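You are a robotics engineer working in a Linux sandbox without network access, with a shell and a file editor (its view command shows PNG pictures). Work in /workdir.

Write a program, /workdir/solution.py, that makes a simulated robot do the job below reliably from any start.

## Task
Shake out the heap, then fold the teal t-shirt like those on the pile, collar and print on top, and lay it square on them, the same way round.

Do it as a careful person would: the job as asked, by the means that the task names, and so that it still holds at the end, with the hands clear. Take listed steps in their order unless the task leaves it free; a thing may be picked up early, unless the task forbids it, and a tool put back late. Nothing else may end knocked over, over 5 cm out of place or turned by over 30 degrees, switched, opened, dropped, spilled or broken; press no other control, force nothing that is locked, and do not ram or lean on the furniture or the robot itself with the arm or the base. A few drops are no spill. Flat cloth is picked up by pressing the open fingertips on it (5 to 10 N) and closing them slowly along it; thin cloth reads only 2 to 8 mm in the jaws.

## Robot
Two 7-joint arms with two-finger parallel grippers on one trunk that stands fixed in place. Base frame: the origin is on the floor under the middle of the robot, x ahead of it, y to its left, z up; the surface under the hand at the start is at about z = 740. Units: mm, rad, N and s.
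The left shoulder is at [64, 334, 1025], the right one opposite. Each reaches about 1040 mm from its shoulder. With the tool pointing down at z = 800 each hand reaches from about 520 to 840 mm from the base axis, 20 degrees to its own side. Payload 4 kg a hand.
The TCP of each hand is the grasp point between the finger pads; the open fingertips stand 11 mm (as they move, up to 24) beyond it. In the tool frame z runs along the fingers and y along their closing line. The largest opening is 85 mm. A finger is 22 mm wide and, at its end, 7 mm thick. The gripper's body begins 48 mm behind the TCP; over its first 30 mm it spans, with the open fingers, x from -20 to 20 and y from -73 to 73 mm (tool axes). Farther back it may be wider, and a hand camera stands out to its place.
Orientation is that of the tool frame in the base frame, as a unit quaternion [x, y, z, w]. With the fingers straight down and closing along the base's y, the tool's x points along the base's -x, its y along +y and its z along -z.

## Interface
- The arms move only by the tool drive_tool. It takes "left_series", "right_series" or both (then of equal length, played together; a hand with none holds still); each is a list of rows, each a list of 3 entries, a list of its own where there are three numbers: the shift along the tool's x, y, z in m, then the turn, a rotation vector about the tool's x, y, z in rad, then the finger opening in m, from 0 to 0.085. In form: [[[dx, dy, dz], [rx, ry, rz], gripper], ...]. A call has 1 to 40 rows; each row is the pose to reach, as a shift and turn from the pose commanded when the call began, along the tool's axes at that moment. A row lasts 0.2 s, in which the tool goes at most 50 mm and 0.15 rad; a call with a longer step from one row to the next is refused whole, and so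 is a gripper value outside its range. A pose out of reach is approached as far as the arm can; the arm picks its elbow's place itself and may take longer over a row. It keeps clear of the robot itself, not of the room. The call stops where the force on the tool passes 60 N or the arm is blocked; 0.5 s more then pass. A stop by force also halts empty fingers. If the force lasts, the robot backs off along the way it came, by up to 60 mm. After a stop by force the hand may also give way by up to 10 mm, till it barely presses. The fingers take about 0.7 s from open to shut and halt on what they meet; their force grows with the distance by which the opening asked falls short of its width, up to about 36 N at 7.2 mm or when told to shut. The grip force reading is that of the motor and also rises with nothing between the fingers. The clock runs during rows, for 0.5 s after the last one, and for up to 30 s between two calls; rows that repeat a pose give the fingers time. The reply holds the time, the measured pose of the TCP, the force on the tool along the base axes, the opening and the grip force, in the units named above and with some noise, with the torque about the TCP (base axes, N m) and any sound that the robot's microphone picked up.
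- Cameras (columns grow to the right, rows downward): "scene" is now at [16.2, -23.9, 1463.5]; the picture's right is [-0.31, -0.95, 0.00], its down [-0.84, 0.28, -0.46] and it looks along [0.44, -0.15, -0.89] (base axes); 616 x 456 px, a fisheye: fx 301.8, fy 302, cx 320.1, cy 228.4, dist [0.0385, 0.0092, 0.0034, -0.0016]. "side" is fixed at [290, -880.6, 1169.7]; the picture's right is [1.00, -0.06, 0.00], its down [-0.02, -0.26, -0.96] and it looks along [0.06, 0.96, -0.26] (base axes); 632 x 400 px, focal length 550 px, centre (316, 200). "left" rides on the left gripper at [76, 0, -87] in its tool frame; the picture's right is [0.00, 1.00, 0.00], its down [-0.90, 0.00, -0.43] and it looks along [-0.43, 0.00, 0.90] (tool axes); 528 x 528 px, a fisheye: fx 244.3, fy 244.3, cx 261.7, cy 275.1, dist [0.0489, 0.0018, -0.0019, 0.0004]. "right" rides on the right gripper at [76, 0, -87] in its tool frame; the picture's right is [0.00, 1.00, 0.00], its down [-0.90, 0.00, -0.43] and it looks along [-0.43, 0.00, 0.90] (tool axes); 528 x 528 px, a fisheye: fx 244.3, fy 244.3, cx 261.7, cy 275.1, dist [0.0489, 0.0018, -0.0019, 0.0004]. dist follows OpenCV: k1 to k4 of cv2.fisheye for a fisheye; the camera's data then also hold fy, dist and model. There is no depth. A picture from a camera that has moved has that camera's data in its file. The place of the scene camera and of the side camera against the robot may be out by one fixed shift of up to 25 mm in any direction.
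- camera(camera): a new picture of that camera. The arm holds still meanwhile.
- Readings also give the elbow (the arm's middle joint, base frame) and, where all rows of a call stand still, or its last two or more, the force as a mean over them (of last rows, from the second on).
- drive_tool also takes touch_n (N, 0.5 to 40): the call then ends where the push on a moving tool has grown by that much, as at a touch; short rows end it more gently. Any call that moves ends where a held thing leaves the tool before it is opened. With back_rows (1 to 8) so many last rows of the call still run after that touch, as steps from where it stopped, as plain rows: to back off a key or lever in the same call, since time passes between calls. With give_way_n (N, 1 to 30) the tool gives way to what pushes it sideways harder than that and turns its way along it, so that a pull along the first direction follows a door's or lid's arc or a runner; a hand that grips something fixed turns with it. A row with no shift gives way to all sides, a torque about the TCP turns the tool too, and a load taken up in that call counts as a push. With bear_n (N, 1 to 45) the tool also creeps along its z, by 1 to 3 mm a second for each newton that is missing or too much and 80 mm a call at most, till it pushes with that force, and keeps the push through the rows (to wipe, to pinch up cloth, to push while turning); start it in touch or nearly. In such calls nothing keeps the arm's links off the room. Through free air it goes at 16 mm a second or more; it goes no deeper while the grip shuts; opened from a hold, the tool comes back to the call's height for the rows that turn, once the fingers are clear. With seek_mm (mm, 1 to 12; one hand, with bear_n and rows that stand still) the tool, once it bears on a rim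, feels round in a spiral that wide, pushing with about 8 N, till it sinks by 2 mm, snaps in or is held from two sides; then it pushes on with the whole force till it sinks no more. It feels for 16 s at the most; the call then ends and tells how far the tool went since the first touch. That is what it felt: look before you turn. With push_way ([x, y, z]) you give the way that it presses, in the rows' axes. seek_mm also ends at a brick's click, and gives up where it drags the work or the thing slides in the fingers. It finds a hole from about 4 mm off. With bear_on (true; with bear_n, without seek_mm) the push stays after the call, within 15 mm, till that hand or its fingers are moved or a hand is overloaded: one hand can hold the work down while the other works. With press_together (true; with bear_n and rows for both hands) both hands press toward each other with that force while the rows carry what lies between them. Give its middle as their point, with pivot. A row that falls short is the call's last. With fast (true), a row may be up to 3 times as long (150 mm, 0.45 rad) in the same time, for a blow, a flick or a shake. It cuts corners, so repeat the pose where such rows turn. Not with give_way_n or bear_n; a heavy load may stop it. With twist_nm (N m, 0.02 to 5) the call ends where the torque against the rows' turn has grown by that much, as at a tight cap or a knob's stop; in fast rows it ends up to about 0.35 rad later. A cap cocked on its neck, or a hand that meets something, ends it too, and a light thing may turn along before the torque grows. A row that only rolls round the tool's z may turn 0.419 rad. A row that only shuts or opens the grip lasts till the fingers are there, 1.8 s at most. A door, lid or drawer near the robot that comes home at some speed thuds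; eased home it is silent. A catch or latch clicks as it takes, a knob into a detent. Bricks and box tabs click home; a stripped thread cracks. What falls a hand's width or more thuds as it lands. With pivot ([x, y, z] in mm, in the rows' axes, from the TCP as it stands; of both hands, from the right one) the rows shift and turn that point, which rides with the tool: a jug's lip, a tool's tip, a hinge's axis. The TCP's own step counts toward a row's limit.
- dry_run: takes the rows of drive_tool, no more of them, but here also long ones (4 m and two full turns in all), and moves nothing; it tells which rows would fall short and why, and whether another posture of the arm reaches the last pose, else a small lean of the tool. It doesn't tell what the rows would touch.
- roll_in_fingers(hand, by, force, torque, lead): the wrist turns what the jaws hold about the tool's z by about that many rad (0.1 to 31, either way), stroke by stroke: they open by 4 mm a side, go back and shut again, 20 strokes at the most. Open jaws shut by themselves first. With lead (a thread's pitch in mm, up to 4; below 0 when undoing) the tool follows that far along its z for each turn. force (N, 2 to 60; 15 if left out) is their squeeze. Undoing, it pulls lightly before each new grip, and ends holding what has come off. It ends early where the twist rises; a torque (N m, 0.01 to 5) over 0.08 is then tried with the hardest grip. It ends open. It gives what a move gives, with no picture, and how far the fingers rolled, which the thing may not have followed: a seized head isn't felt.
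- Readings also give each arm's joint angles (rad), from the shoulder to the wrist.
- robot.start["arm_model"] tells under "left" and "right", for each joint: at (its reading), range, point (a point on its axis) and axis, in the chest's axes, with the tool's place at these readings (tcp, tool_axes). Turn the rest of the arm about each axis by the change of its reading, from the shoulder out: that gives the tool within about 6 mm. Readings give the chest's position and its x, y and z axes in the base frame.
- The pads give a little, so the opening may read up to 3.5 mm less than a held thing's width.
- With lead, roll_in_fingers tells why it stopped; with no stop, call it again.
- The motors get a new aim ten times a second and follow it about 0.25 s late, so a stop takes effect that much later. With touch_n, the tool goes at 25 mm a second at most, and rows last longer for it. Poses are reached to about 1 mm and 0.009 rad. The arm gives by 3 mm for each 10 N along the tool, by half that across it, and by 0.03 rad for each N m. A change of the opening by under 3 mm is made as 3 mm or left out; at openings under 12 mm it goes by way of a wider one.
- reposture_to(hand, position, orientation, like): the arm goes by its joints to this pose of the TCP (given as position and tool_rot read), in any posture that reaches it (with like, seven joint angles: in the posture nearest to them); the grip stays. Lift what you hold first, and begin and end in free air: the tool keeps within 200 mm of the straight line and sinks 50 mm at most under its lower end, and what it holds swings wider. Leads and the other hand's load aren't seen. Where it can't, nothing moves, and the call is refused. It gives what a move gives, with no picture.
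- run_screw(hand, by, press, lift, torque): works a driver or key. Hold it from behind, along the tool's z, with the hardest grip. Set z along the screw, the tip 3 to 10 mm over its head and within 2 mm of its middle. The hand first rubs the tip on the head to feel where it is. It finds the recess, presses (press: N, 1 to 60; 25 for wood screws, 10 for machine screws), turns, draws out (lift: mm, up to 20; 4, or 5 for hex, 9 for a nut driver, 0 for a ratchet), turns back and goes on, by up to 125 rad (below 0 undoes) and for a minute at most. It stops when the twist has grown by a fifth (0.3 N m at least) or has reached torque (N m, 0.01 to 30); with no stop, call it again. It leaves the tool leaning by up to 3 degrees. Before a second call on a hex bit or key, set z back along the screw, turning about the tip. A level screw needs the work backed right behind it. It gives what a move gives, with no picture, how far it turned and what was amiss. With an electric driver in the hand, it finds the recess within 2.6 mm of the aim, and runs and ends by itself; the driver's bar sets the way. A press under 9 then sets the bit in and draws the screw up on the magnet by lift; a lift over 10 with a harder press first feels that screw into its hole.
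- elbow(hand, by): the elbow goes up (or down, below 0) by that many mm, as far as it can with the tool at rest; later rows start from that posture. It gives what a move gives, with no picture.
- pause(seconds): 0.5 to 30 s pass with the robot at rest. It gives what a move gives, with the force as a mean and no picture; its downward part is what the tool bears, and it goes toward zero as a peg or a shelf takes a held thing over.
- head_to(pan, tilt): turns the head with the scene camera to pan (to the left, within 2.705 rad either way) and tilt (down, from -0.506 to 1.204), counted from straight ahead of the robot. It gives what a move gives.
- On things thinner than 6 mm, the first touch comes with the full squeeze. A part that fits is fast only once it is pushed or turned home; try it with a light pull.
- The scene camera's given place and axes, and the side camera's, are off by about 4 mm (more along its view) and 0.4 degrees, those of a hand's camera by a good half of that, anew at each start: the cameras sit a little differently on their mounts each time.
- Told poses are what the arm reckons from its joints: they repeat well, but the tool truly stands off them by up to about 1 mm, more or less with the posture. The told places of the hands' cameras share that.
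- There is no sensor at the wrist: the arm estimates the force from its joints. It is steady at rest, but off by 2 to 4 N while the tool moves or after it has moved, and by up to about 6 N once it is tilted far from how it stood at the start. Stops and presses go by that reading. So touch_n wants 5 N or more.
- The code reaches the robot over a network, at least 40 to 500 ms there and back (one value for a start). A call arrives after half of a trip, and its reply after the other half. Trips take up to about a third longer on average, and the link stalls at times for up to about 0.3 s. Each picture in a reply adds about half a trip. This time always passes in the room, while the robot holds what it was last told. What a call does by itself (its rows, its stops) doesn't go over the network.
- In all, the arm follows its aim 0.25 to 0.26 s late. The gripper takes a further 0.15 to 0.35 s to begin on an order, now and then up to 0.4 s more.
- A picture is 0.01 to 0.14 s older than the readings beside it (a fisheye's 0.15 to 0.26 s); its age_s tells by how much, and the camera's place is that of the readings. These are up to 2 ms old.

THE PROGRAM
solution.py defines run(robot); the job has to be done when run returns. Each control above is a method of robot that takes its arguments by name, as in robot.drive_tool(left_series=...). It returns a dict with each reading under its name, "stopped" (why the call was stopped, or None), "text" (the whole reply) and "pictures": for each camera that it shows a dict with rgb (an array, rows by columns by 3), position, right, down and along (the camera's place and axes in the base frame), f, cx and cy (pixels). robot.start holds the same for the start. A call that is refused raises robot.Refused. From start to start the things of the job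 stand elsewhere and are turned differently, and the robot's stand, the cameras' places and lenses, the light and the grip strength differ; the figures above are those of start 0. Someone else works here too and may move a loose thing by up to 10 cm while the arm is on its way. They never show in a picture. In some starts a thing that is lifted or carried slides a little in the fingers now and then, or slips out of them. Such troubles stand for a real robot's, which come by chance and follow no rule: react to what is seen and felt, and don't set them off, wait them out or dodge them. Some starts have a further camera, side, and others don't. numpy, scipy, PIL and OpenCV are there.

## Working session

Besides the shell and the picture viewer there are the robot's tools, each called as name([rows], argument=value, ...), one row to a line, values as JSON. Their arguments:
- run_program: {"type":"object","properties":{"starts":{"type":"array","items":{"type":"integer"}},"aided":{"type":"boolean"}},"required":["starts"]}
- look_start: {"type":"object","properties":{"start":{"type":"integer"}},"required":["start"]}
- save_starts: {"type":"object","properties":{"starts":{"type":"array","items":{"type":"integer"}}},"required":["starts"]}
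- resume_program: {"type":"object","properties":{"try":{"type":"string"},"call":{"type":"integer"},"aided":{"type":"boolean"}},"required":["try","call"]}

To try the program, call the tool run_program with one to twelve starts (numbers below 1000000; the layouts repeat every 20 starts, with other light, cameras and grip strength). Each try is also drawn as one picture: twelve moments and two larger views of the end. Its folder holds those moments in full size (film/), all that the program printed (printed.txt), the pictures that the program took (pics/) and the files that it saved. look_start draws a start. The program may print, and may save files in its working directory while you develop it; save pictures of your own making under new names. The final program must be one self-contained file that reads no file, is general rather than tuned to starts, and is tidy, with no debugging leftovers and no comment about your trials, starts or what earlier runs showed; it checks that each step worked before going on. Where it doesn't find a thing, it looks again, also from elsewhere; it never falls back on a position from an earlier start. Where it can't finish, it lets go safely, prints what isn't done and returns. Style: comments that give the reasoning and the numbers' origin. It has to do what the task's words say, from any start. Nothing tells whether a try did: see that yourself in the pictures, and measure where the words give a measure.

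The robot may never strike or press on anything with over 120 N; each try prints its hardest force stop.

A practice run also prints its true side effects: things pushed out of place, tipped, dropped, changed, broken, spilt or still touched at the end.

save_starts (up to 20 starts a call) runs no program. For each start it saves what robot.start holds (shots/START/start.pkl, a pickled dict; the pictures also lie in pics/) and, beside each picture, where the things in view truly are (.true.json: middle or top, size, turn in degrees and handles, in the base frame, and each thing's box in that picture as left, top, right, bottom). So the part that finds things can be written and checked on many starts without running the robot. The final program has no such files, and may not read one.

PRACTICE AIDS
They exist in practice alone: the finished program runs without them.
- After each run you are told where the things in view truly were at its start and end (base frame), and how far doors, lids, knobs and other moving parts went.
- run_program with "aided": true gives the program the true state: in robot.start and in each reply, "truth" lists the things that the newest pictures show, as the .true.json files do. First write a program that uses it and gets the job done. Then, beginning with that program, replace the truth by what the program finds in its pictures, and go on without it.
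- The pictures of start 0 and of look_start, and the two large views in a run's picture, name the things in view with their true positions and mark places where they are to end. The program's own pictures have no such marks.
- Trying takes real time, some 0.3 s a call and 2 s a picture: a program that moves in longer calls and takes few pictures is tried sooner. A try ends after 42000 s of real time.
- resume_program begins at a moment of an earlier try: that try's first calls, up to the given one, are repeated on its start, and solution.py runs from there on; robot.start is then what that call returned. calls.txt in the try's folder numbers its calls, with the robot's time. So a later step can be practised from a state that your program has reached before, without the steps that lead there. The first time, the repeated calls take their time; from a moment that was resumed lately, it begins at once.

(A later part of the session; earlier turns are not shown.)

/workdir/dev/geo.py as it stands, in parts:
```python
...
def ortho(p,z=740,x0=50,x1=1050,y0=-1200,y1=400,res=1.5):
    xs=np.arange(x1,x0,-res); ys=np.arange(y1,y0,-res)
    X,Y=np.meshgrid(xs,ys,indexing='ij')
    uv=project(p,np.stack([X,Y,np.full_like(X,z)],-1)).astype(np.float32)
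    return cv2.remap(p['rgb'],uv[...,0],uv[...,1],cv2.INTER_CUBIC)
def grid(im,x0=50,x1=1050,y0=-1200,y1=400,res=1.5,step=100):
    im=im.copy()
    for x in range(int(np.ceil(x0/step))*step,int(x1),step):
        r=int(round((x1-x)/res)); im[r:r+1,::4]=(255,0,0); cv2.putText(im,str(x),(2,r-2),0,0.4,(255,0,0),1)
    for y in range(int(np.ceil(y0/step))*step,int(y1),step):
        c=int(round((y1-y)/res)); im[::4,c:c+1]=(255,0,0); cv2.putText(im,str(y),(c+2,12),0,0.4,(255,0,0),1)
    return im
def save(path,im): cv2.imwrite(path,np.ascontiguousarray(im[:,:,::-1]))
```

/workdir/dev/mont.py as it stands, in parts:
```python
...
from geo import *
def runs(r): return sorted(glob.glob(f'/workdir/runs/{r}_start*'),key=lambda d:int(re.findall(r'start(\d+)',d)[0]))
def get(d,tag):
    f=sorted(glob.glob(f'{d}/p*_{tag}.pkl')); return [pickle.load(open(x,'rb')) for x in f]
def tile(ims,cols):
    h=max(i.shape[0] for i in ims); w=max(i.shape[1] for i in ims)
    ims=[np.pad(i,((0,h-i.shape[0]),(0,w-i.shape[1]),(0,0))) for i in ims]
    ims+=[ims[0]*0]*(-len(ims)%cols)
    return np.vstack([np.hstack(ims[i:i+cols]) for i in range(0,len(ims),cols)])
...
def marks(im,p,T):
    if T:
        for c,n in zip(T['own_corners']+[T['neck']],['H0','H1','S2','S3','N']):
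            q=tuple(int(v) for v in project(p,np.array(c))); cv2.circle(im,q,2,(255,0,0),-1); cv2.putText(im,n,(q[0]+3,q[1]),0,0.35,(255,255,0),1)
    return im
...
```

run_program(starts=[0,1,2,3,4,5,8,10], aided=true)

```text
start 0: the program ran to its end; ended at 96 s after 44 calls; force stops 0; side effects: none; picture: runs/005_start0/film.png
truly, at the start (base frame, mm): teal t-shirt middle [393.0, -157.0, 784.0], its own corners (two of the hem, then the upper outer ends) [[487.0, -149.0, 744.0], [383.0, -176.0, 742.0], [474.0, -32.0, 752.0], [462.0, -217.0, 741.0]], the middle of its top edge [284.0, -126.0, 745.0], 12% lying open; folded teal t-shirt middle [406.0, -610.0, 769.0], turned -89.0 degrees; folded teal t-shirt middle [420.0, -606.0, 749.0], turned -90.0 degrees
truly, at the end (base frame, mm): teal t-shirt middle [520.0, -61.0, 743.0], its own corners (two of the hem, then the upper outer ends) [[825.0, -293.0, 750.0], [766.0, 153.0, 742.0], [326.0, 206.0, 639.0], [332.0, -397.0, 742.0]], the middle of its top edge [346.0, -73.0, 742.0], 73% lying open; folded teal t-shirt middle [406.0, -610.0, 769.0], turned -89.0 degrees; folded teal t-shirt middle [420.0, -606.0, 749.0], turned -90.0 degrees
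truly, parts that move: door lever turns from 0 (shut) to 40 (open) degrees: -0 at the start, -0 to -0 on the way, -0 at the end; light switch rocker turns from -7 (shut) to 7 (open) degrees: 7 at the start, 7 to 7 on the way, 7 at the end; door turns from 0 (shut) to 100 (open) degrees: 0 at the start, 0 to 0 on the way, 0 at the end; second light switch rocker turns from -7 (shut) to 7 (open) degrees: 7 at the start, 7 to 7 on the way, 7 at the end

start 1: the program ran to its end; ended at 95 s after 44 calls; force stops 0; side effects: none; picture: runs/005_start1/film.png
truly, at the start (base frame, mm): teal t-shirt middle [393.0, -157.0, 784.0], its own corners (two of the hem, then the upper outer ends) [[487.0, -149.0, 744.0], [383.0, -176.0, 742.0], [474.0, -32.0, 752.0], [462.0, -217.0, 741.0]], the middle of its top edge [284.0, -126.0, 745.0], 12% lying open; folded teal t-shirt middle [416.0, -560.0, 769.0], turned -91.0 degrees; folded teal t-shirt middle [430.0, -559.0, 749.0], turned -92.0 degrees
truly, at the end (base frame, mm): teal t-shirt middle [712.0, -354.0, 762.0], its own corners (two of the hem, then the upper outer ends) [[894.0, -394.0, 742.0], [661.0, -499.0, 742.0], [518.0, -346.0, 741.0], [771.0, -488.0, 741.0]], the middle of its top edge [590.0, -365.0, 779.0], 24% lying open; folded teal t-shirt middle [416.0, -560.0, 769.0], turned -91.0 degrees; folded teal t-shirt middle [430.0, -559.0, 749.0], turned -92.0 degrees
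truly, parts that move: door lever turns from 0 (shut) to 40 (open) degrees: -0 at the start, -0 to -0 on the way, -0 at the end; light switch rocker turns from -7 (shut) to 7 (open) degrees: 7 at the start, 7 to 7 on the way, 7 at the end; door turns from 0 (shut) to 100 (open) degrees: 0 at the start, 0 to 0 on the way, 0 at the end; second light switch rocker turns from -7 (shut) to 7 (open) degrees: 7 at the start, 7 to 7 on the way, 7 at the end

start 2: the program ran to its end; ended at 89 s after 44 calls; force stops 0; side effects: none; picture: runs/005_start2/film.png
truly, at the start (base frame, mm): teal t-shirt middle [393.0, -157.0, 784.0], its own corners (two of the hem, then the upper outer ends) [[487.0, -149.0, 744.0], [383.0, -176.0, 742.0], [474.0, -32.0, 752.0], [462.0, -217.0, 741.0]], the middle of its top edge [284.0, -126.0, 745.0], 12% lying open; folded teal t-shirt middle [414.0, -598.0, 769.0], turned -90.0 degrees; folded teal t-shirt middle [428.0, -595.0, 749.0], turned -91.0 degrees
truly, at the end (base frame, mm): teal t-shirt middle [746.0, -149.0, 750.0], its own corners (two of the hem, then the upper outer ends) [[780.0, -416.0, 742.0], [464.0, -139.0, 742.0], [832.0, 212.0, 697.0], [794.0, -413.0, 751.0]], the middle of its top edge [682.0, -85.0, 755.0], 44% lying open; folded teal t-shirt middle [414.0, -598.0, 769.0], turned -90.0 degrees; folded teal t-shirt middle [428.0, -595.0, 749.0], turned -91.0 degrees
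truly, parts that move: door lever turns from 0 (shut) to 40 (open) degrees: -0 at the start, -0 to -0 on the way, -0 at the end; light switch rocker turns from -7 (shut) to 7 (open) degrees: 7 at the start, 7 to 7 on the way, 7 at the end; second light switch rocker turns from -7 (shut) to 7 (open) degrees: 7 at the start, 7 to 7 on the way, 7 at the end; door turns from 0 (shut) to 100 (open) degrees: 0 at the start, 0 to 0 on the way, 0 at the end

start 3: the program ran to its end; ended at 102 s after 44 calls; force stops 0; side effects: none; picture: runs/005_start3/film.png
truly, at the start (base frame, mm): teal t-shirt middle [377.0, -112.0, 784.0], its own corners (two of the hem, then the upper outer ends) [[283.0, -120.0, 744.0], [387.0, -94.0, 742.0], [297.0, -238.0, 752.0], [308.0, -53.0, 741.0]], the middle of its top edge [486.0, -144.0, 745.0], 12% lying open; folded teal t-shirt middle [421.0, -587.0, 769.0], turned -96.0 degrees; folded teal t-shirt middle [435.0, -593.0, 749.0], turned -98.0 degrees
truly, at the end (base frame, mm): teal t-shirt middle [638.0, -60.0, 742.0], its own corners (two of the hem, then the upper outer ends) [[299.0, -282.0, 742.0], [330.0, 175.0, 742.0], [756.0, 212.0, 637.0], [802.0, -399.0, 759.0]], the middle of its top edge [674.0, -56.0, 746.0], 71% lying open; folded teal t-shirt middle [421.0, -587.0, 769.0], turned -96.0 degrees; folded teal t-shirt middle [435.0, -593.0, 749.0], turned -98.0 degrees
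truly, parts that move: door lever turns from 0 (shut) to 40 (open) degrees: -0 at the start, -0 to -0 on the way, -0 at the end; light switch rocker turns from -7 (shut) to 7 (open) degrees: 7 at the start, 7 to 7 on the way, 7 at the end; door turns from 0 (shut) to 100 (open) degrees: 0 at the start, 0 to 0 on the way, 0 at the end; second light switch rocker turns from -7 (shut) to 7 (open) degrees: 7 at the start, 7 to 7 on the way, 7 at the end

start 4: the program ran to its end; ended at 101 s after 44 calls; force stops 0; side effects: none; picture: runs/005_start4/film.png
truly, at the start (base frame, mm): teal t-shirt middle [393.0, -157.0, 784.0], its own corners (two of the hem, then the upper outer ends) [[487.0, -149.0, 744.0], [383.0, -176.0, 742.0], [474.0, -32.0, 752.0], [462.0, -217.0, 741.0]], the middle of its top edge [284.0, -126.0, 745.0], 12% lying open; folded teal t-shirt middle [435.0, -561.0, 769.0], turned -100.0 degrees; folded teal t-shirt middle [448.0, -563.0, 749.0], turned -101.0 degrees
truly, at the end (base frame, mm): teal t-shirt middle [518.0, -63.0, 741.0], its own corners (two of the hem, then the upper outer ends) [[819.0, -297.0, 742.0], [769.0, 158.0, 741.0], [323.0, 203.0, 632.0], [337.0, -401.0, 749.0]], the middle of its top edge [456.0, -53.0, 742.0], 72% lying open; folded teal t-shirt middle [434.0, -566.0, 769.0], turned -98.0 degrees; folded teal t-shirt middle [448.0, -569.0, 749.0], turned -100.0 degrees
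truly, parts that move: door lever turns from 0 (shut) to 40 (open) degrees: -0 at the start, -0 to -0 on the way, -0 at the end; light switch rocker turns from -7 (shut) to 7 (open) degrees: 7 at the start, 7 to 7 on the way, 7 at the end; door turns from 0 (shut) to 100 (open) degrees: 0 at the start, 0 to 0 on the way, 0 at the end; second light switch rocker turns from -7 (shut) to 7 (open) degrees: 7 at the start, 7 to 7 on the way, 7 at the end

start 5: the program ran to its end; ended at 106 s after 44 calls; force stops 1, the hardest at 79 N; side effects: none; picture: runs/005_start5/film.png
truly, at the start (base frame, mm): teal t-shirt middle [393.0, -157.0, 784.0], its own corners (two of the hem, then the upper outer ends) [[487.0, -149.0, 744.0], [383.0, -176.0, 742.0], [474.0, -32.0, 752.0], [462.0, -217.0, 741.0]], the middle of its top edge [284.0, -126.0, 745.0], 12% lying open; folded teal t-shirt middle [406.0, -501.0, 769.0], turned -84.0 degrees; folded teal t-shirt middle [418.0, -492.0, 749.0], turned -86.0 degrees
truly, at the end (base frame, mm): teal t-shirt middle [518.0, -61.0, 742.0], its own corners (two of the hem, then the upper outer ends) [[823.0, -275.0, 756.0], [814.0, 154.0, 742.0], [314.0, 199.0, 633.0], [352.0, -405.0, 787.0]], the middle of its top edge [451.0, -53.0, 742.0], 76% lying open; folded teal t-shirt middle [406.0, -501.0, 769.0], turned -84.0 degrees; folded teal t-shirt middle [418.0, -492.0, 749.0], turned -86.0 degrees
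truly, parts that move: door lever turns from 0 (shut) to 40 (open) degrees: -0 at the start, -0 to -0 on the way, -0 at the end; light switch rocker turns from -7 (shut) to 7 (open) degrees: 7 at the start, 7 to 7 on the way, 7 at the end; door turns from 0 (shut) to 100 (open) degrees: 0 at the start, 0 to 0 on the way, 0 at the end; second light switch rocker turns from -7 (shut) to 7 (open) degrees: 7 at the start, 7 to 7 on the way, 7 at the end

start 8: the program ran to its end; ended at 100 s after 44 calls; force stops 1, the hardest at 76 N; side effects: none; picture: runs/005_start8/film.png
truly, at the start (base frame, mm): teal t-shirt middle [377.0, -112.0, 784.0], its own corners (two of the hem, then the upper outer ends) [[283.0, -120.0, 744.0], [387.0, -94.0, 742.0], [297.0, -238.0, 752.0], [308.0, -53.0, 741.0]], the middle of its top edge [486.0, -144.0, 745.0], 12% lying open; folded teal t-shirt middle [432.0, -518.0, 769.0], turned -91.0 degrees; folded teal t-shirt middle [447.0, -518.0, 749.0], turned -92.0 degrees
truly, at the end (base frame, mm): teal t-shirt middle [511.0, -55.0, 741.0], its own corners (two of the hem, then the upper outer ends) [[859.0, -262.0, 754.0], [823.0, 186.0, 715.0], [346.0, 174.0, 626.0], [350.0, -406.0, 787.0]], the middle of its top edge [471.0, -62.0, 742.0], 74% lying open; folded teal t-shirt middle [432.0, -518.0, 769.0], turned -91.0 degrees; folded teal t-shirt middle [446.0, -517.0, 749.0], turned -92.0 degrees
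truly, parts that move: door lever turns from 0 (shut) to 40 (open) degrees: -0 at the start, -0 to -0 on the way, -0 at the end; light switch rocker turns from -7 (shut) to 7 (open) degrees: 7 at the start, 7 to 7 on the way, 7 at the end; door turns from 0 (shut) to 100 (open) degrees: 0 at the start, 0 to 0 on the way, 0 at the end; second light switch rocker turns from -7 (shut) to 7 (open) degrees: 7 at the start, 7 to 7 on the way, 7 at the end

start 10: the program ran to its end; ended at 89 s after 44 calls; force stops 0; side effects: none; picture: runs/005_start10/film.png
truly, at the start (base frame, mm): teal t-shirt middle [377.0, -113.0, 784.0], its own corners (two of the hem, then the upper outer ends) [[283.0, -121.0, 744.0], [387.0, -94.0, 742.0], [296.0, -238.0, 752.0], [308.0, -53.0, 741.0]], the middle of its top edge [486.0, -144.0, 745.0], 12% lying open; folded teal t-shirt middle [420.0, -571.0, 769.0], turned -100.0 degrees; folded teal t-shirt middle [432.0, -573.0, 749.0], turned -101.0 degrees
truly, at the end (base frame, mm): teal t-shirt middle [645.0, -63.0, 741.0], its own corners (two of the hem, then the upper outer ends) [[309.0, -299.0, 744.0], [346.0, 158.0, 742.0], [793.0, 215.0, 632.0], [803.0, -404.0, 757.0]], the middle of its top edge [676.0, -58.0, 746.0], 72% lying open; folded teal t-shirt middle [420.0, -571.0, 769.0], turned -100.0 degrees; folded teal t-shirt middle [432.0, -573.0, 749.0], turned -101.0 degrees
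truly, parts that move: door lever turns from 0 (shut) to 40 (open) degrees: -0 at the start, -0 to -0 on the way, -0 at the end; light switch rocker turns from -7 (shut) to 7 (open) degrees: 7 at the start, 7 to 7 on the way, 7 at the end; door turns from 0 (shut) to 100 (open) degrees: 0 at the start, 0 to 0 on the way, 0 at the end; second light switch rocker turns from -7 (shut) to 7 (open) degrees: 7 at the start, 7 to 7 on the way, 7 at the end
```

```bash
cd /workdir/dev; python3 mont.py 005 scene_flat 4 1.0; cp ../view/a.png ../view/b.png; python3 mont.py 005 lay1,diag740,lay2,tip2,ss,shaken 6 0.7 0,1,2,3; grep '^#' ../runs/005_start0/log.txt | cut -c1-170; grep -h STOP ../runs/005_start*/log.txt | cut -c1-420
```

```text
#1 [    5s, 7.7] rep | l [450.4, 150.2, 1099.9] F[0.3, -1.6, -0.8] o85.2 | r [426.4, -402.4, 1121.5] F[-0.1, 0.0, 0.0] o85.2 
#2 [   12s, 16.5] rep | l [450.3, 150.1, 1099.8] F[0.3, -0.9, -0.7] o85.2 | r [400.1, -449.8, 1100.1] F[0.0, -1.5, 0.1] o85.2 
#3 [   13s, 18.0] head | l [450.3, 150.1, 1099.8] F[0.3, -0.9, -0.8] o85.2 | r [400.1, -449.8, 1100.0] F[-0.1, -1.7, 0.1] o85.2 
#4 [   16s, 21.7] go (14 rows) | l [465.5, -45.0, 880.3] F[0.6, 0.6, 1.8] o40.8 | r [400.1, -449.9, 1100.1] F[0.0, -1.6, 1.8] o85.2 
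#5 [   51s, 24.4] down (3 rows) | l [465.6, -45.4, 765.8] F[-0.3, 0.8, 6.2] o38.0 | r [400.0, -449.8, 1100.1] F[0.8, -1.8, 1.5] o85.2 
#6 [   79s, 25.8] close (1 rows) | l [465.6, -45.1, 767.6] F[-0.9, 0.6, 4.3] o2.8 | r [400.0, -449.8, 1100.1] F[0.6, -2.0, 1.5] o85.2 
#7 [  151s, 29.4] lift (11 rows) | l [379.4, -219.1, 1602.0] F[-0.3, -3.7, 0.2] o2.8 | r [400.1, -449.9, 1100.1] F[0.6, -1.7, 0.3] o85.2 
#8 pic scene hang1
#9 [  244s, 34.0] lay1 (14 rows) | l [739.8, 338.8, 1050.4] F[0.1, 0.7, -1.2] o2.8 | r [400.1, -449.9, 1100.0] F[0.4, -1.0, 0.7] o85.2 
#10 pic scene lay1
#11 [  289s, 36.2] go (5 rows) | l [739.7, 338.7, 1050.3] F[-0.1, -0.2, -1.1] o2.8 | r [513.8, -146.7, 899.8] F[1.8, -1.5, -0.7] o40.0 
#12 pic right tip1
#13 [  332s, 38.1] down (4 rows) | l [739.5, 338.8, 1050.5] F[0.3, 0.1, -1.3] o2.8 | r [515.3, -146.0, 765.3] F[1.0, -0.2, 9.6] o40.4 
#14 [  367s, 39.7] close (1 rows) | l [739.6, 338.8, 1050.2] F[0.2, 0.2, -1.2] o2.8 | r [514.9, -146.3, 766.9] F[-1.6, -0.8, 8.8] o7.6 
#15 [  442s, 43.6] diag (12 rows) | l [520.1, 280.5, 1330.1] F[-0.8, -2.4, -0.9] o2.8 | r [519.5, -380.1, 1329.3] F[1.1, 1.0, -1.2] o7.6 
#16 pic scene diag660
#17 [  469s, 45.4] stretch (3 rows) | l [519.9, 320.0, 1329.9] F[1.0, -2.7, -0.7] o2.8 | r [520.0, -419.9, 1329.6] F[-0.6, 1.4, -1.0] o7.6 
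#18 pic scene diag740
#19 [  545s, 49.9] lay2 (12 rows) | l [799.9, 320.4, 950.5] F[-0.6, -2.0, -1.2] o2.8 | r [799.7, -420.4, 950.4] F[2.0, 0.8, -0.7] o7.2 
#20 pic scene lay2
#21 [  595s, 52.6] lower H (4 rows) | l [799.9, 320.5, 950.7] F[-0.2, -1.1, 0.2] o2.8 | r [799.9, -330.5, 819.8] F[2.1, -1.3, -0.1] o7.2 
#22 [  620s, 54.1] open (1 rows) | l [799.9, 320.5, 950.6] F[-0.2, -1.2, 0.2] o2.8 | r [799.9, -330.6, 819.7] F[1.9, -1.2, -0.1] o50.4 
#23 [  660s, 57.0] go (8 rows) | l [800.1, 320.2, 950.7] F[0.7, -0.7, -0.1] o2.8 | r [499.5, -187.4, 899.5] F[2.5, -0.6, 0.4] o40.4 
#24 pic right tip2
#25 pic scene tip2
#26 [  704s, 59.8] go (3 rows) | l [800.1, 320.1, 950.8] F[0.5, -1.0, 0.2] o2.8 | r [500.5, -186.6, 800.2] F[0.4, -0.6, -0.4] o40.4 
#27 [  719s, 60.7] down (1 rows) | l [800.0, 320.3, 951.3] F[0.8, -0.7, -0.3] o2.8 | r [500.9, -187.0, 764.8] F[1.0, 0.0, 3.5] o40.4 
#28 [  747s, 62.1] close (1 rows) | l [800.0, 320.3, 951.1] F[0.7, -0.9, -0.4] o2.8 | r [501.0, -186.7, 766.4] F[1.4, -0.9, 5.4] o4.0 
#29 [  827s, 66.4] sleeves (12 rows) | l [520.9, 240.4, 1380.1] F[-0.4, -1.9, 0.4] o2.8 | r [520.2, -359.3, 1380.2] F[0.9, -0.4, -1.3] o4.0 
#30 pic scene ss600
#31 [  852s, 68.1] stretch (3 rows) | l [520.5, 259.4, 1380.3] F[0.2, -2.2, 0.1] o2.8 | r [520.0, -379.4, 1379.9] F[0.4, 0.8, -2.0] o4.0 
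#32 pic scene ss
#33 [  944s, 73.9] shake (12 rows) | l [520.0, 260.0, 1379.6] F[-0.4, -2.6, -0.3] o2.8 | r [520.0, -379.9, 1380.1] F[0.0, 0.9, -1.5] o4.0 
#34 pic scene shaken
#35 [ 1029s, 79.2] lay3 (19 rows) | l [329.9, 259.8, 770.2] F[1.6, -0.8, 0.9] o2.8 | r [329.5, -379.9, 771.0] F[1.5, -0.1, 2.2] o3.6 
#36 pic scene lay3
#37 [ 1061s, 81.3] open (1 rows) | l [329.9, 260.1, 770.2] F[0.1, -0.7, 0.4] o50.0 | r [329.7, -380.4, 769.4] F[1.4, 0.6, -0.4] o49.6 
#38 [ 1098s, 84.4] away (8 rows) | l [450.1, 330.1, 1150.6] F[-0.8, -0.4, 0.0] o85.2 | r [449.5, -450.8, 1149.6] F[1.0, -0.2, -0.4] o85.2 
#39 [ 1100s, 87.2] pause | l [450.3, 330.1, 1150.1] F[-0.9, -0.4, 0.0] o85.2 | r [449.7, -450.8, 1149.6] F[1.1, -0.1, 0.0] o85.2 
#40 pic scene flat
#41 [ 1103s, 90.3] pause | l [450.3, 330.1, 1150.1] F[-1.0, -0.3, 0.0] o85.2 | r [449.7, -450.7, 1149.6] F[1.1, 0.0, 0.0] o85.2 
#42 [ 1105s, 92.8] look (9 rows) | l [560.6, -50.8, 1180.1] F[-1.4, 1.0, 0.1] o85.2 | r [449.6, -450.4, 1149.8] F[1.7, -0.4, 0.8] o85.2 
#43 pic left flat
#44 [ 1108s, 96.0] pause | l [560.3, -49.9, 1180.1] F[-1.1, 0.5, 0.6] o85.2 | r [449.7, -450.5, 1149.7] F[1.7, -0.4, 0.7] o85.2 
#17 [  580s, 48.3] stretch SHORT  (3 rows) | l [519.4, 319.9, 1330.8] F[-1.4, -0.8, 0.2] o0.0 | r [519.1, -419.4, 1330.2] F[-0.4, -0.4, -0.8] o9.1 STOP stopped in row 3 (left hand): the held thing left the tool; the commanded pose is now the measured one
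#35 [ 1088s, 85.6] lay3 SHORT  (19 rows) | l [339.2, 280.1, 793.9] F[-0.8, -0.4, 0.4] o2.9 | r [350.6, -399.5, 807.1] F[-2.2, 0.6, 4.6] o3.6 STOP stopped in row 19 (right hand): the force on the tool passed its limit at 79 N (the readings are from after the stop); the commanded pose is now the measured one
#35 [ 1031s, 81.6] lay3 SHORT  (19 rows) | l [335.4, 280.3, 784.1] F[-1.1, 0.3, -0.2] o3.2 | r [346.7, -399.0, 807.1] F[2.0, -0.3, 2.7] o3.6 STOP stopped in row 19 (right hand): the force on the tool passed its limit at 76 N (the readings are from after the stop); the commanded pose is now the measured one
```

View /workdir/view/b.png

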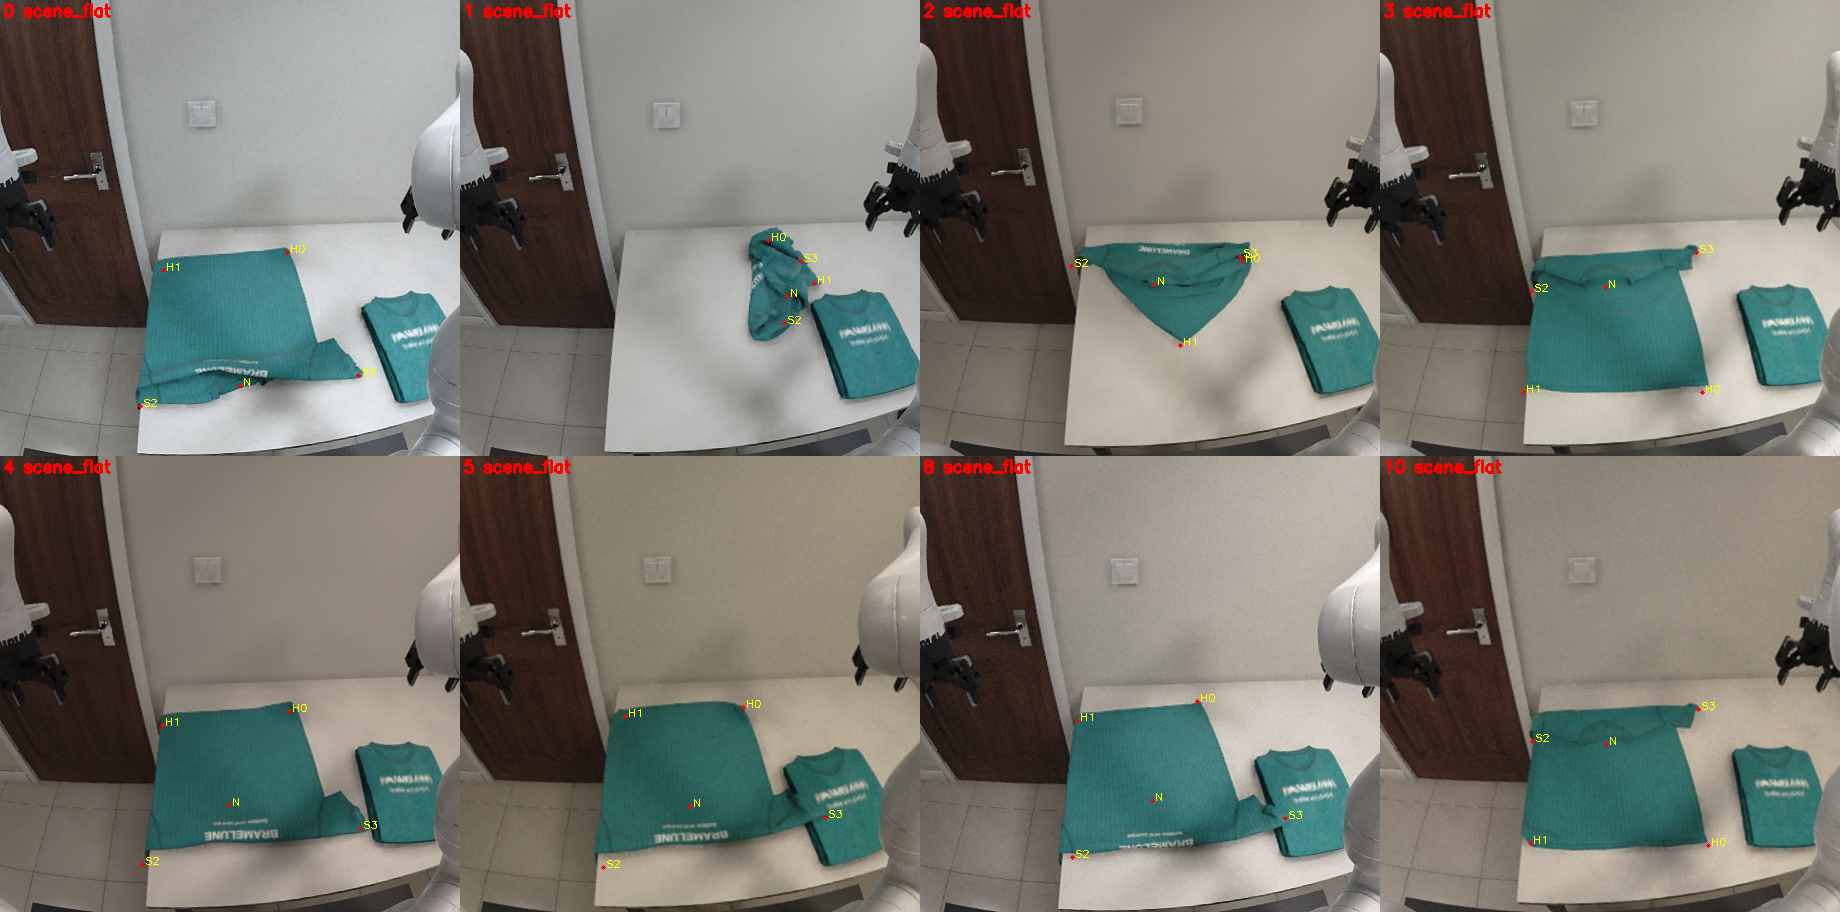

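View /workdir/view/a.png

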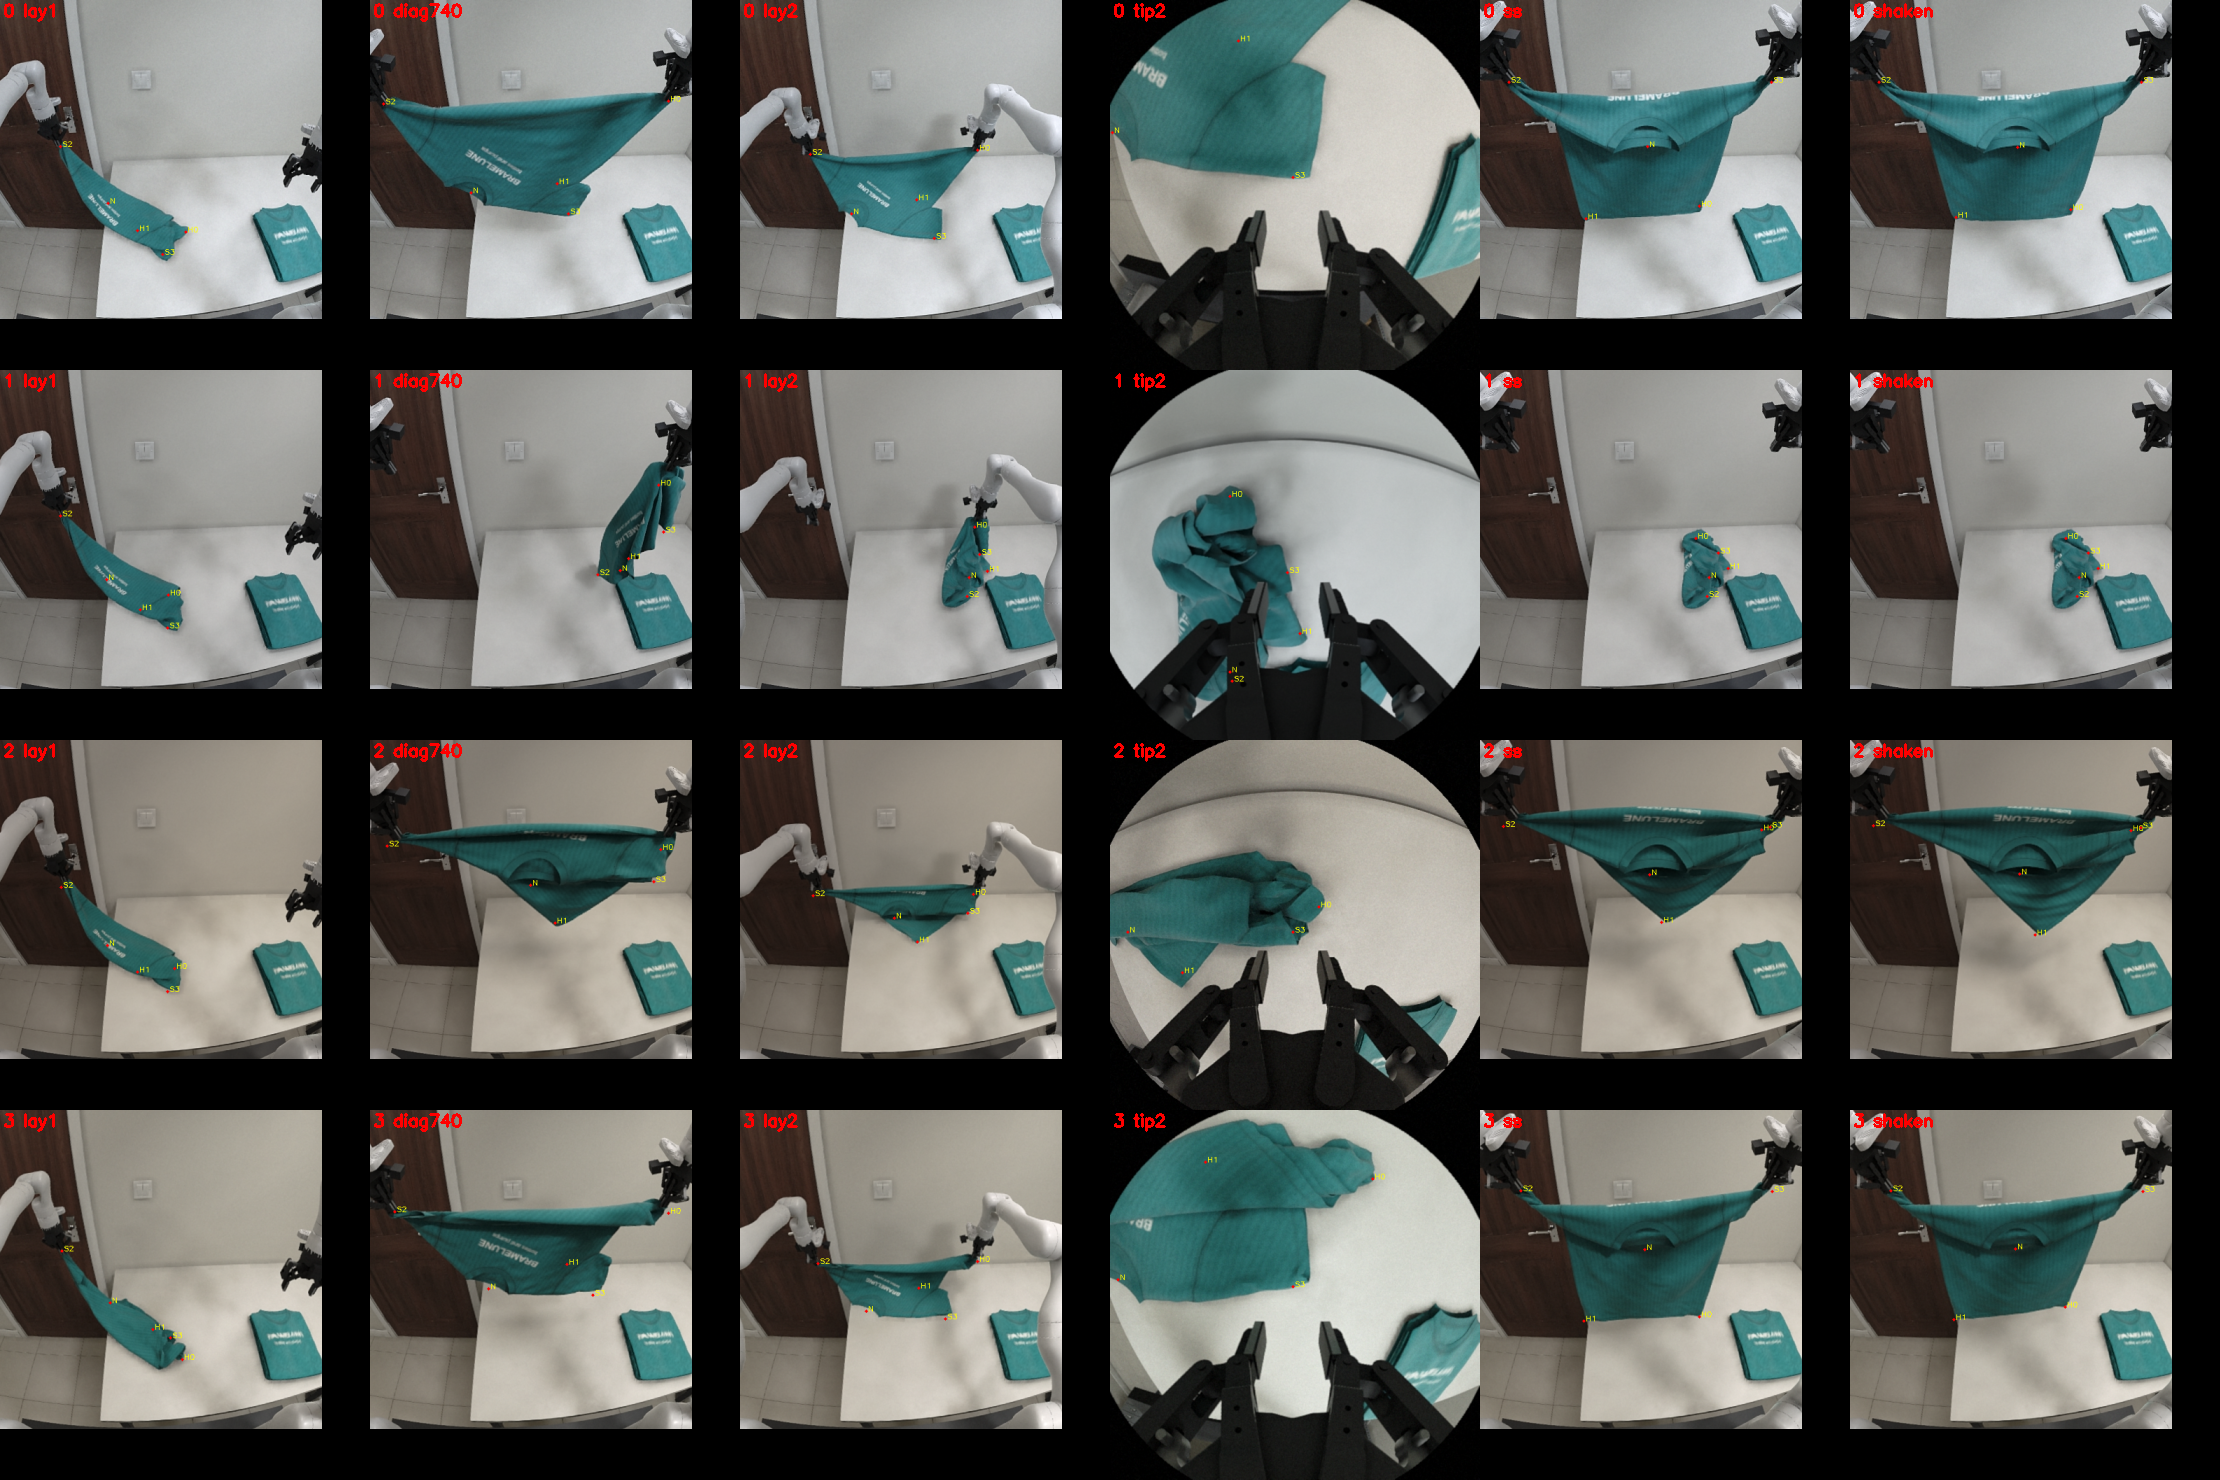

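```bash
cd /workdir/dev; cat > orth.py <<'EOF'
import sys
from mont import *
r=sys.argv[1]; tags=sys.argv[2].split(','); cols=int(sys.argv[3]); res=float(sys.argv[4]); box=[float(v) for v in sys.argv[5].split(',')]; sel=sys.argv[6].split(',') if len(sys.argv)>6 and sys.argv[6] else None
z=float(sys.argv[7]) if len(sys.argv)>7 else 743
kw=dict(x0=box[0],x1=box[1],y0=box[2],y1=box[3],res=res); ims=[]
for d in runs(r):
    n=re.findall(r'start(\d+)',d)[0]
    if sel and n not in sel: continue
    for t in tags:
        for g in get(d,t)[:1] or [None]:
            if g is None: ims.append(np.zeros((10,10,3),np.uint8)); continue
            im=grid(ortho(g[3],z,**kw),**kw)
            if g[4]:
                for c,nm in zip(g[4]['own_corners']+[g[4]['neck']],['H0','H1','S2','S3','N']):
                    q=(int((box[3]-c[1])/res),int((box[1]-c[0])/res)); cv2.circle(im,q,2,(255,0,0),-1); cv2.putText(im,nm,(q[0]+3,q[1]),0,0.35,(255,255,0),1)
            cv2.putText(im,n+' '+t,(30,32),0,0.55,(0,0,255),2); ims.append(im)
save('/workdir/view/a.png',tile(ims,cols))
EOF
python3 orth.py 005 left_flat 2 0.9 230,930,-480,240 3,4,10,0
```

```text
(no output)
```

View /workdir/view/a.png

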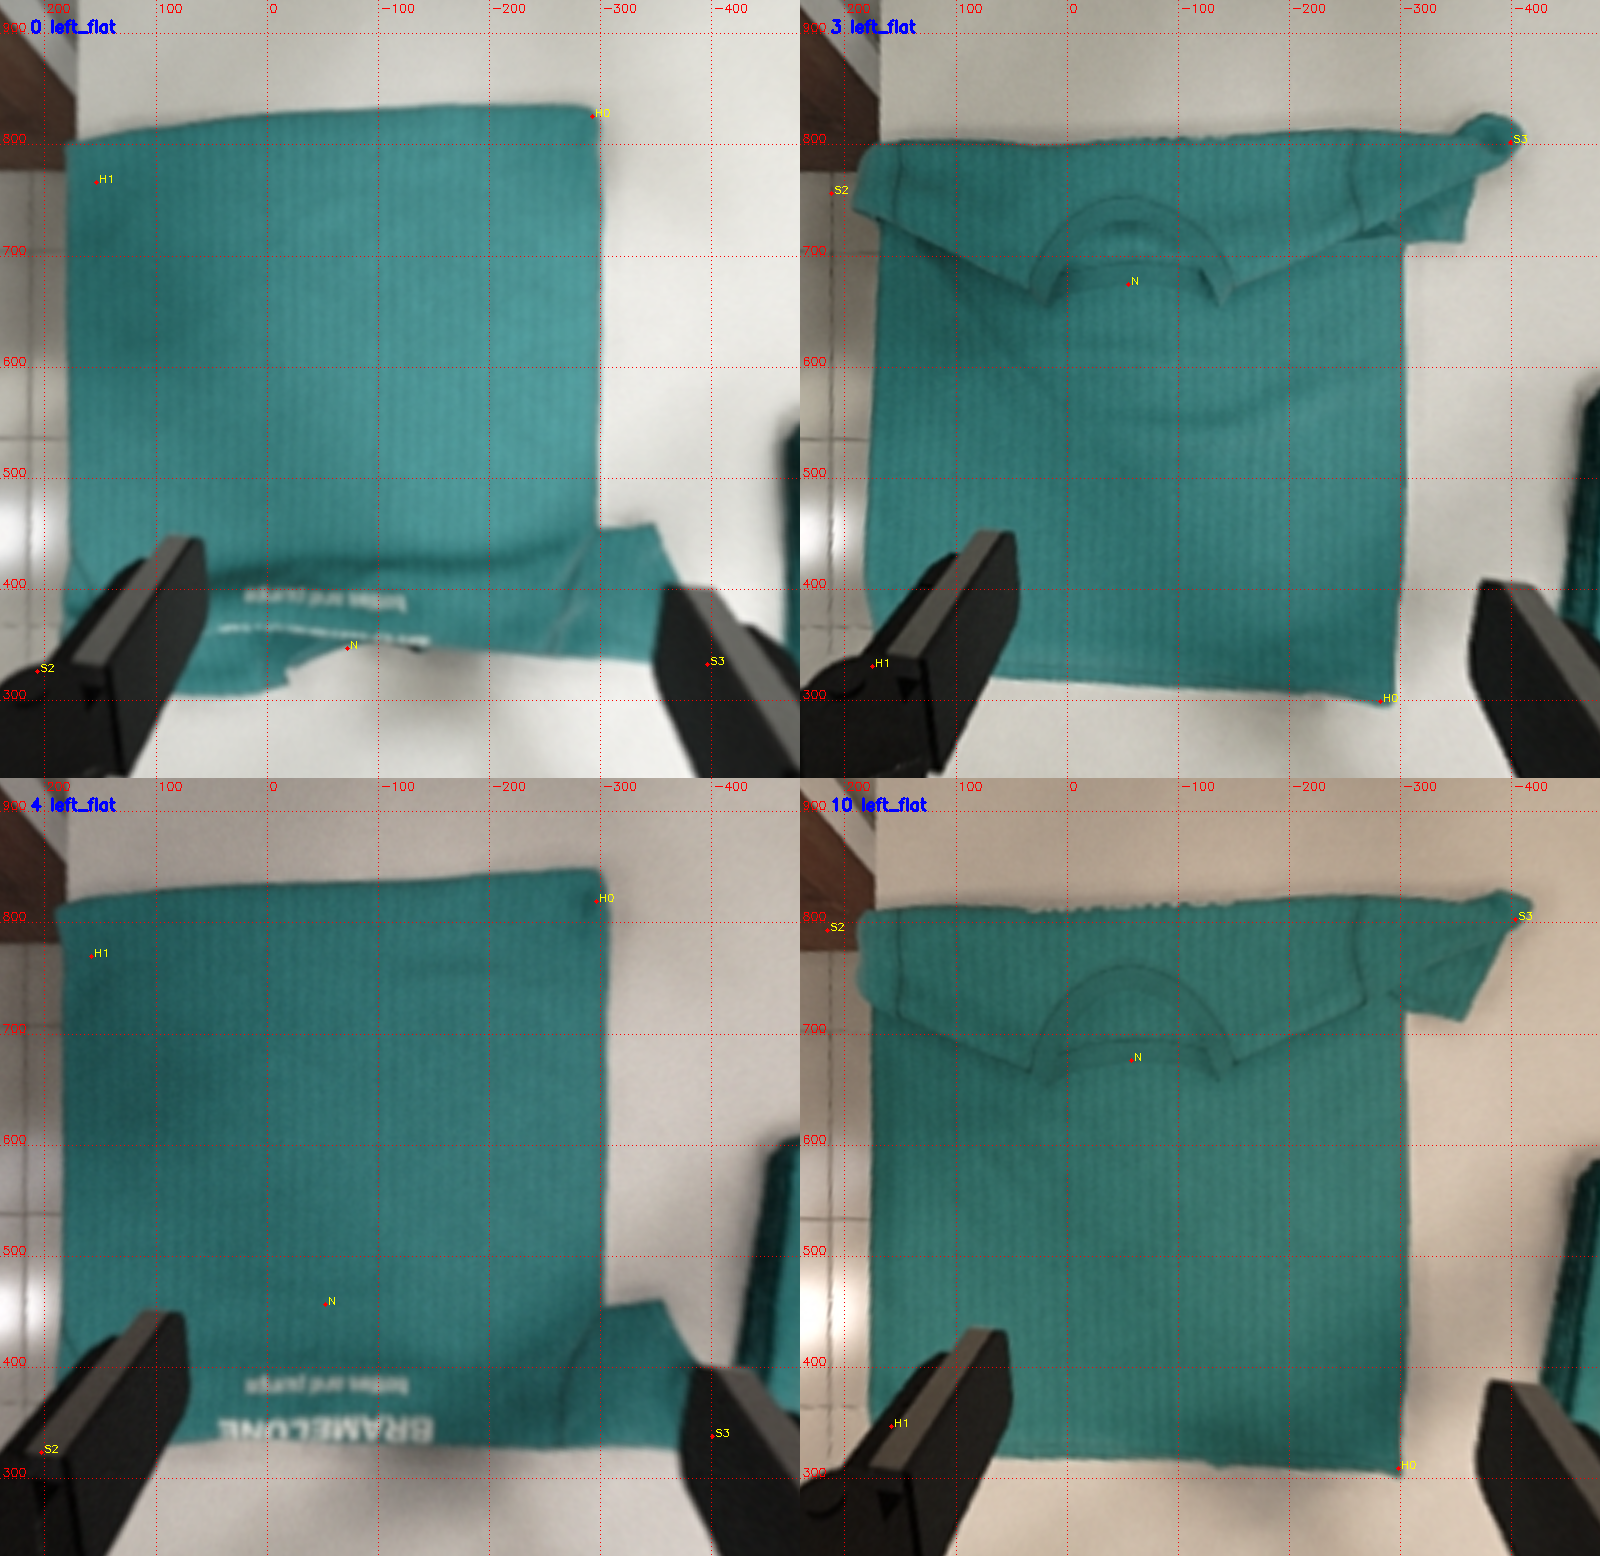

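```bash
cd /workdir/dev; python3 orth.py 005 right_tip1 4 0.9 330,720,-300,100; for s in 0 3 10; do grep -A3 -E '^#(7|15|19|33|35|39) ' ../runs/005_start$s/log.txt | grep -E '^   T' ; echo; done; grep -A1 -E '^#(29|31|33|35) ' ../runs/005_start0/log.txt | grep '  q'
```

```text
   T [[430.0, -325.0, 861.0], [338.0, -339.0, 1090.0], [384.0, -228.0, 1584.0], [313.0, -359.0, 940.0]] [405.0, -204.0, 1248.0] 0.08 1623.0
   T [[523.0, -401.0, 1314.0], [562.0, -162.0, 959.0], [526.0, 298.0, 1319.0], [516.0, -204.0, 825.0]] [526.0, 145.0, 960.0] 0.15 1328.0
   T [[802.0, -442.0, 934.0], [679.0, -142.0, 747.0], [803.0, 339.0, 940.0], [470.0, -189.0, 746.0]] [613.0, 155.0, 742.0] 0.46 949.0
   T [[489.0, -302.0, 831.0], [485.0, 158.0, 828.0], [529.0, 277.0, 1369.0], [527.0, -398.0, 1366.0]] [479.0, -60.0, 1196.0] 0.17 1372.0
   T [[825.0, -293.0, 750.0], [766.0, 153.0, 742.0], [334.0, 278.0, 758.0], [326.0, -397.0, 753.0]] [346.0, -73.0, 742.0] 0.74 792.0
   T [[825.0, -293.0, 750.0], [766.0, 153.0, 742.0], [326.0, 206.0, 639.0], [332.0, -397.0, 742.0]] [346.0, -73.0, 742.0] 0.73 792.0

   T [[421.0, -138.0, 825.0], [455.0, -222.0, 1045.0], [396.0, -235.0, 1617.0], [470.0, -209.0, 913.0]] [349.0, -289.0, 1246.0] 0.07 1617.0
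   T [[525.0, -405.0, 1305.0], [568.0, -198.0, 1075.0], [524.0, 261.0, 1320.0], [549.0, -287.0, 951.0]] [564.0, 79.0, 996.0] 0.17 1326.0
   T [[801.0, -443.0, 928.0], [820.0, -162.0, 742.0], [803.0, 300.0, 941.0], [616.0, -269.0, 744.0]] [686.0, 90.0, 742.0] 0.32 946.0
   T [[671.0, -291.0, 843.0], [624.0, 162.0, 849.0], [523.0, 240.0, 1370.0], [526.0, -401.0, 1367.0]] [521.0, -60.0, 1190.0] 0.22 1374.0
   T [[297.0, -282.0, 742.0], [328.0, 175.0, 742.0], [817.0, 241.0, 766.0], [817.0, -401.0, 762.0]] [673.0, -56.0, 746.0] 0.72 771.0
   T [[299.0, -282.0, 742.0], [330.0, 175.0, 742.0], [756.0, 212.0, 637.0], [802.0, -399.0, 759.0]] [674.0, -56.0, 746.0] 0.71 770.0

   T [[379.0, -133.0, 825.0], [446.0, -211.0, 1045.0], [398.0, -236.0, 1616.0], [457.0, -200.0, 913.0]] [347.0, -294.0, 1245.0] 0.06 1616.0
   T [[525.0, -399.0, 1315.0], [564.0, -148.0, 967.0], [526.0, 258.0, 1318.0], [553.0, -183.0, 809.0]] [564.0, 156.0, 954.0] 0.17 1334.0
   T [[802.0, -438.0, 934.0], [679.0, -130.0, 742.0], [806.0, 299.0, 938.0], [471.0, -171.0, 741.0]] [609.0, 174.0, 742.0] 0.46 954.0
   T [[646.0, -295.0, 842.0], [593.0, 166.0, 845.0], [525.0, 248.0, 1369.0], [527.0, -406.0, 1364.0]] [543.0, -62.0, 1200.0] 0.2 1371.0
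   T [[308.0, -299.0, 744.0], [344.0, 158.0, 742.0], [818.0, 249.0, 766.0], [818.0, -406.0, 760.0]] [676.0, -58.0, 746.0] 0.73 770.0
   T [[309.0, -299.0, 744.0], [346.0, 158.0, 742.0], [793.0, 215.0, 632.0], [803.0, -404.0, 757.0]] [676.0, -58.0, 746.0] 0.72 770.0

   q [-0.101, 0.178, -0.45, 0.707, 0.148, 1.714, 1.508] [0.48, 0.161, 0.805, 0.737, -0.229, 1.749, 1.689]
   q [-0.164, 0.166, -0.436, 0.721, 0.101, 1.709, 1.56] [0.414, 0.166, 0.812, 0.731, -0.272, 1.754, 1.744]
   q [-0.176, 0.166, -0.45, 0.726, 0.105, 1.705, 1.56] [0.447, 0.171, 0.873, 0.731, -0.295, 1.758, 1.756]
   q [0.094, 0.546, -0.204, 2.398, 0.487, 0.229, 1.08] [0.124, 0.548, 0.422, 2.431, -0.846, 0.297, 2.457]
```

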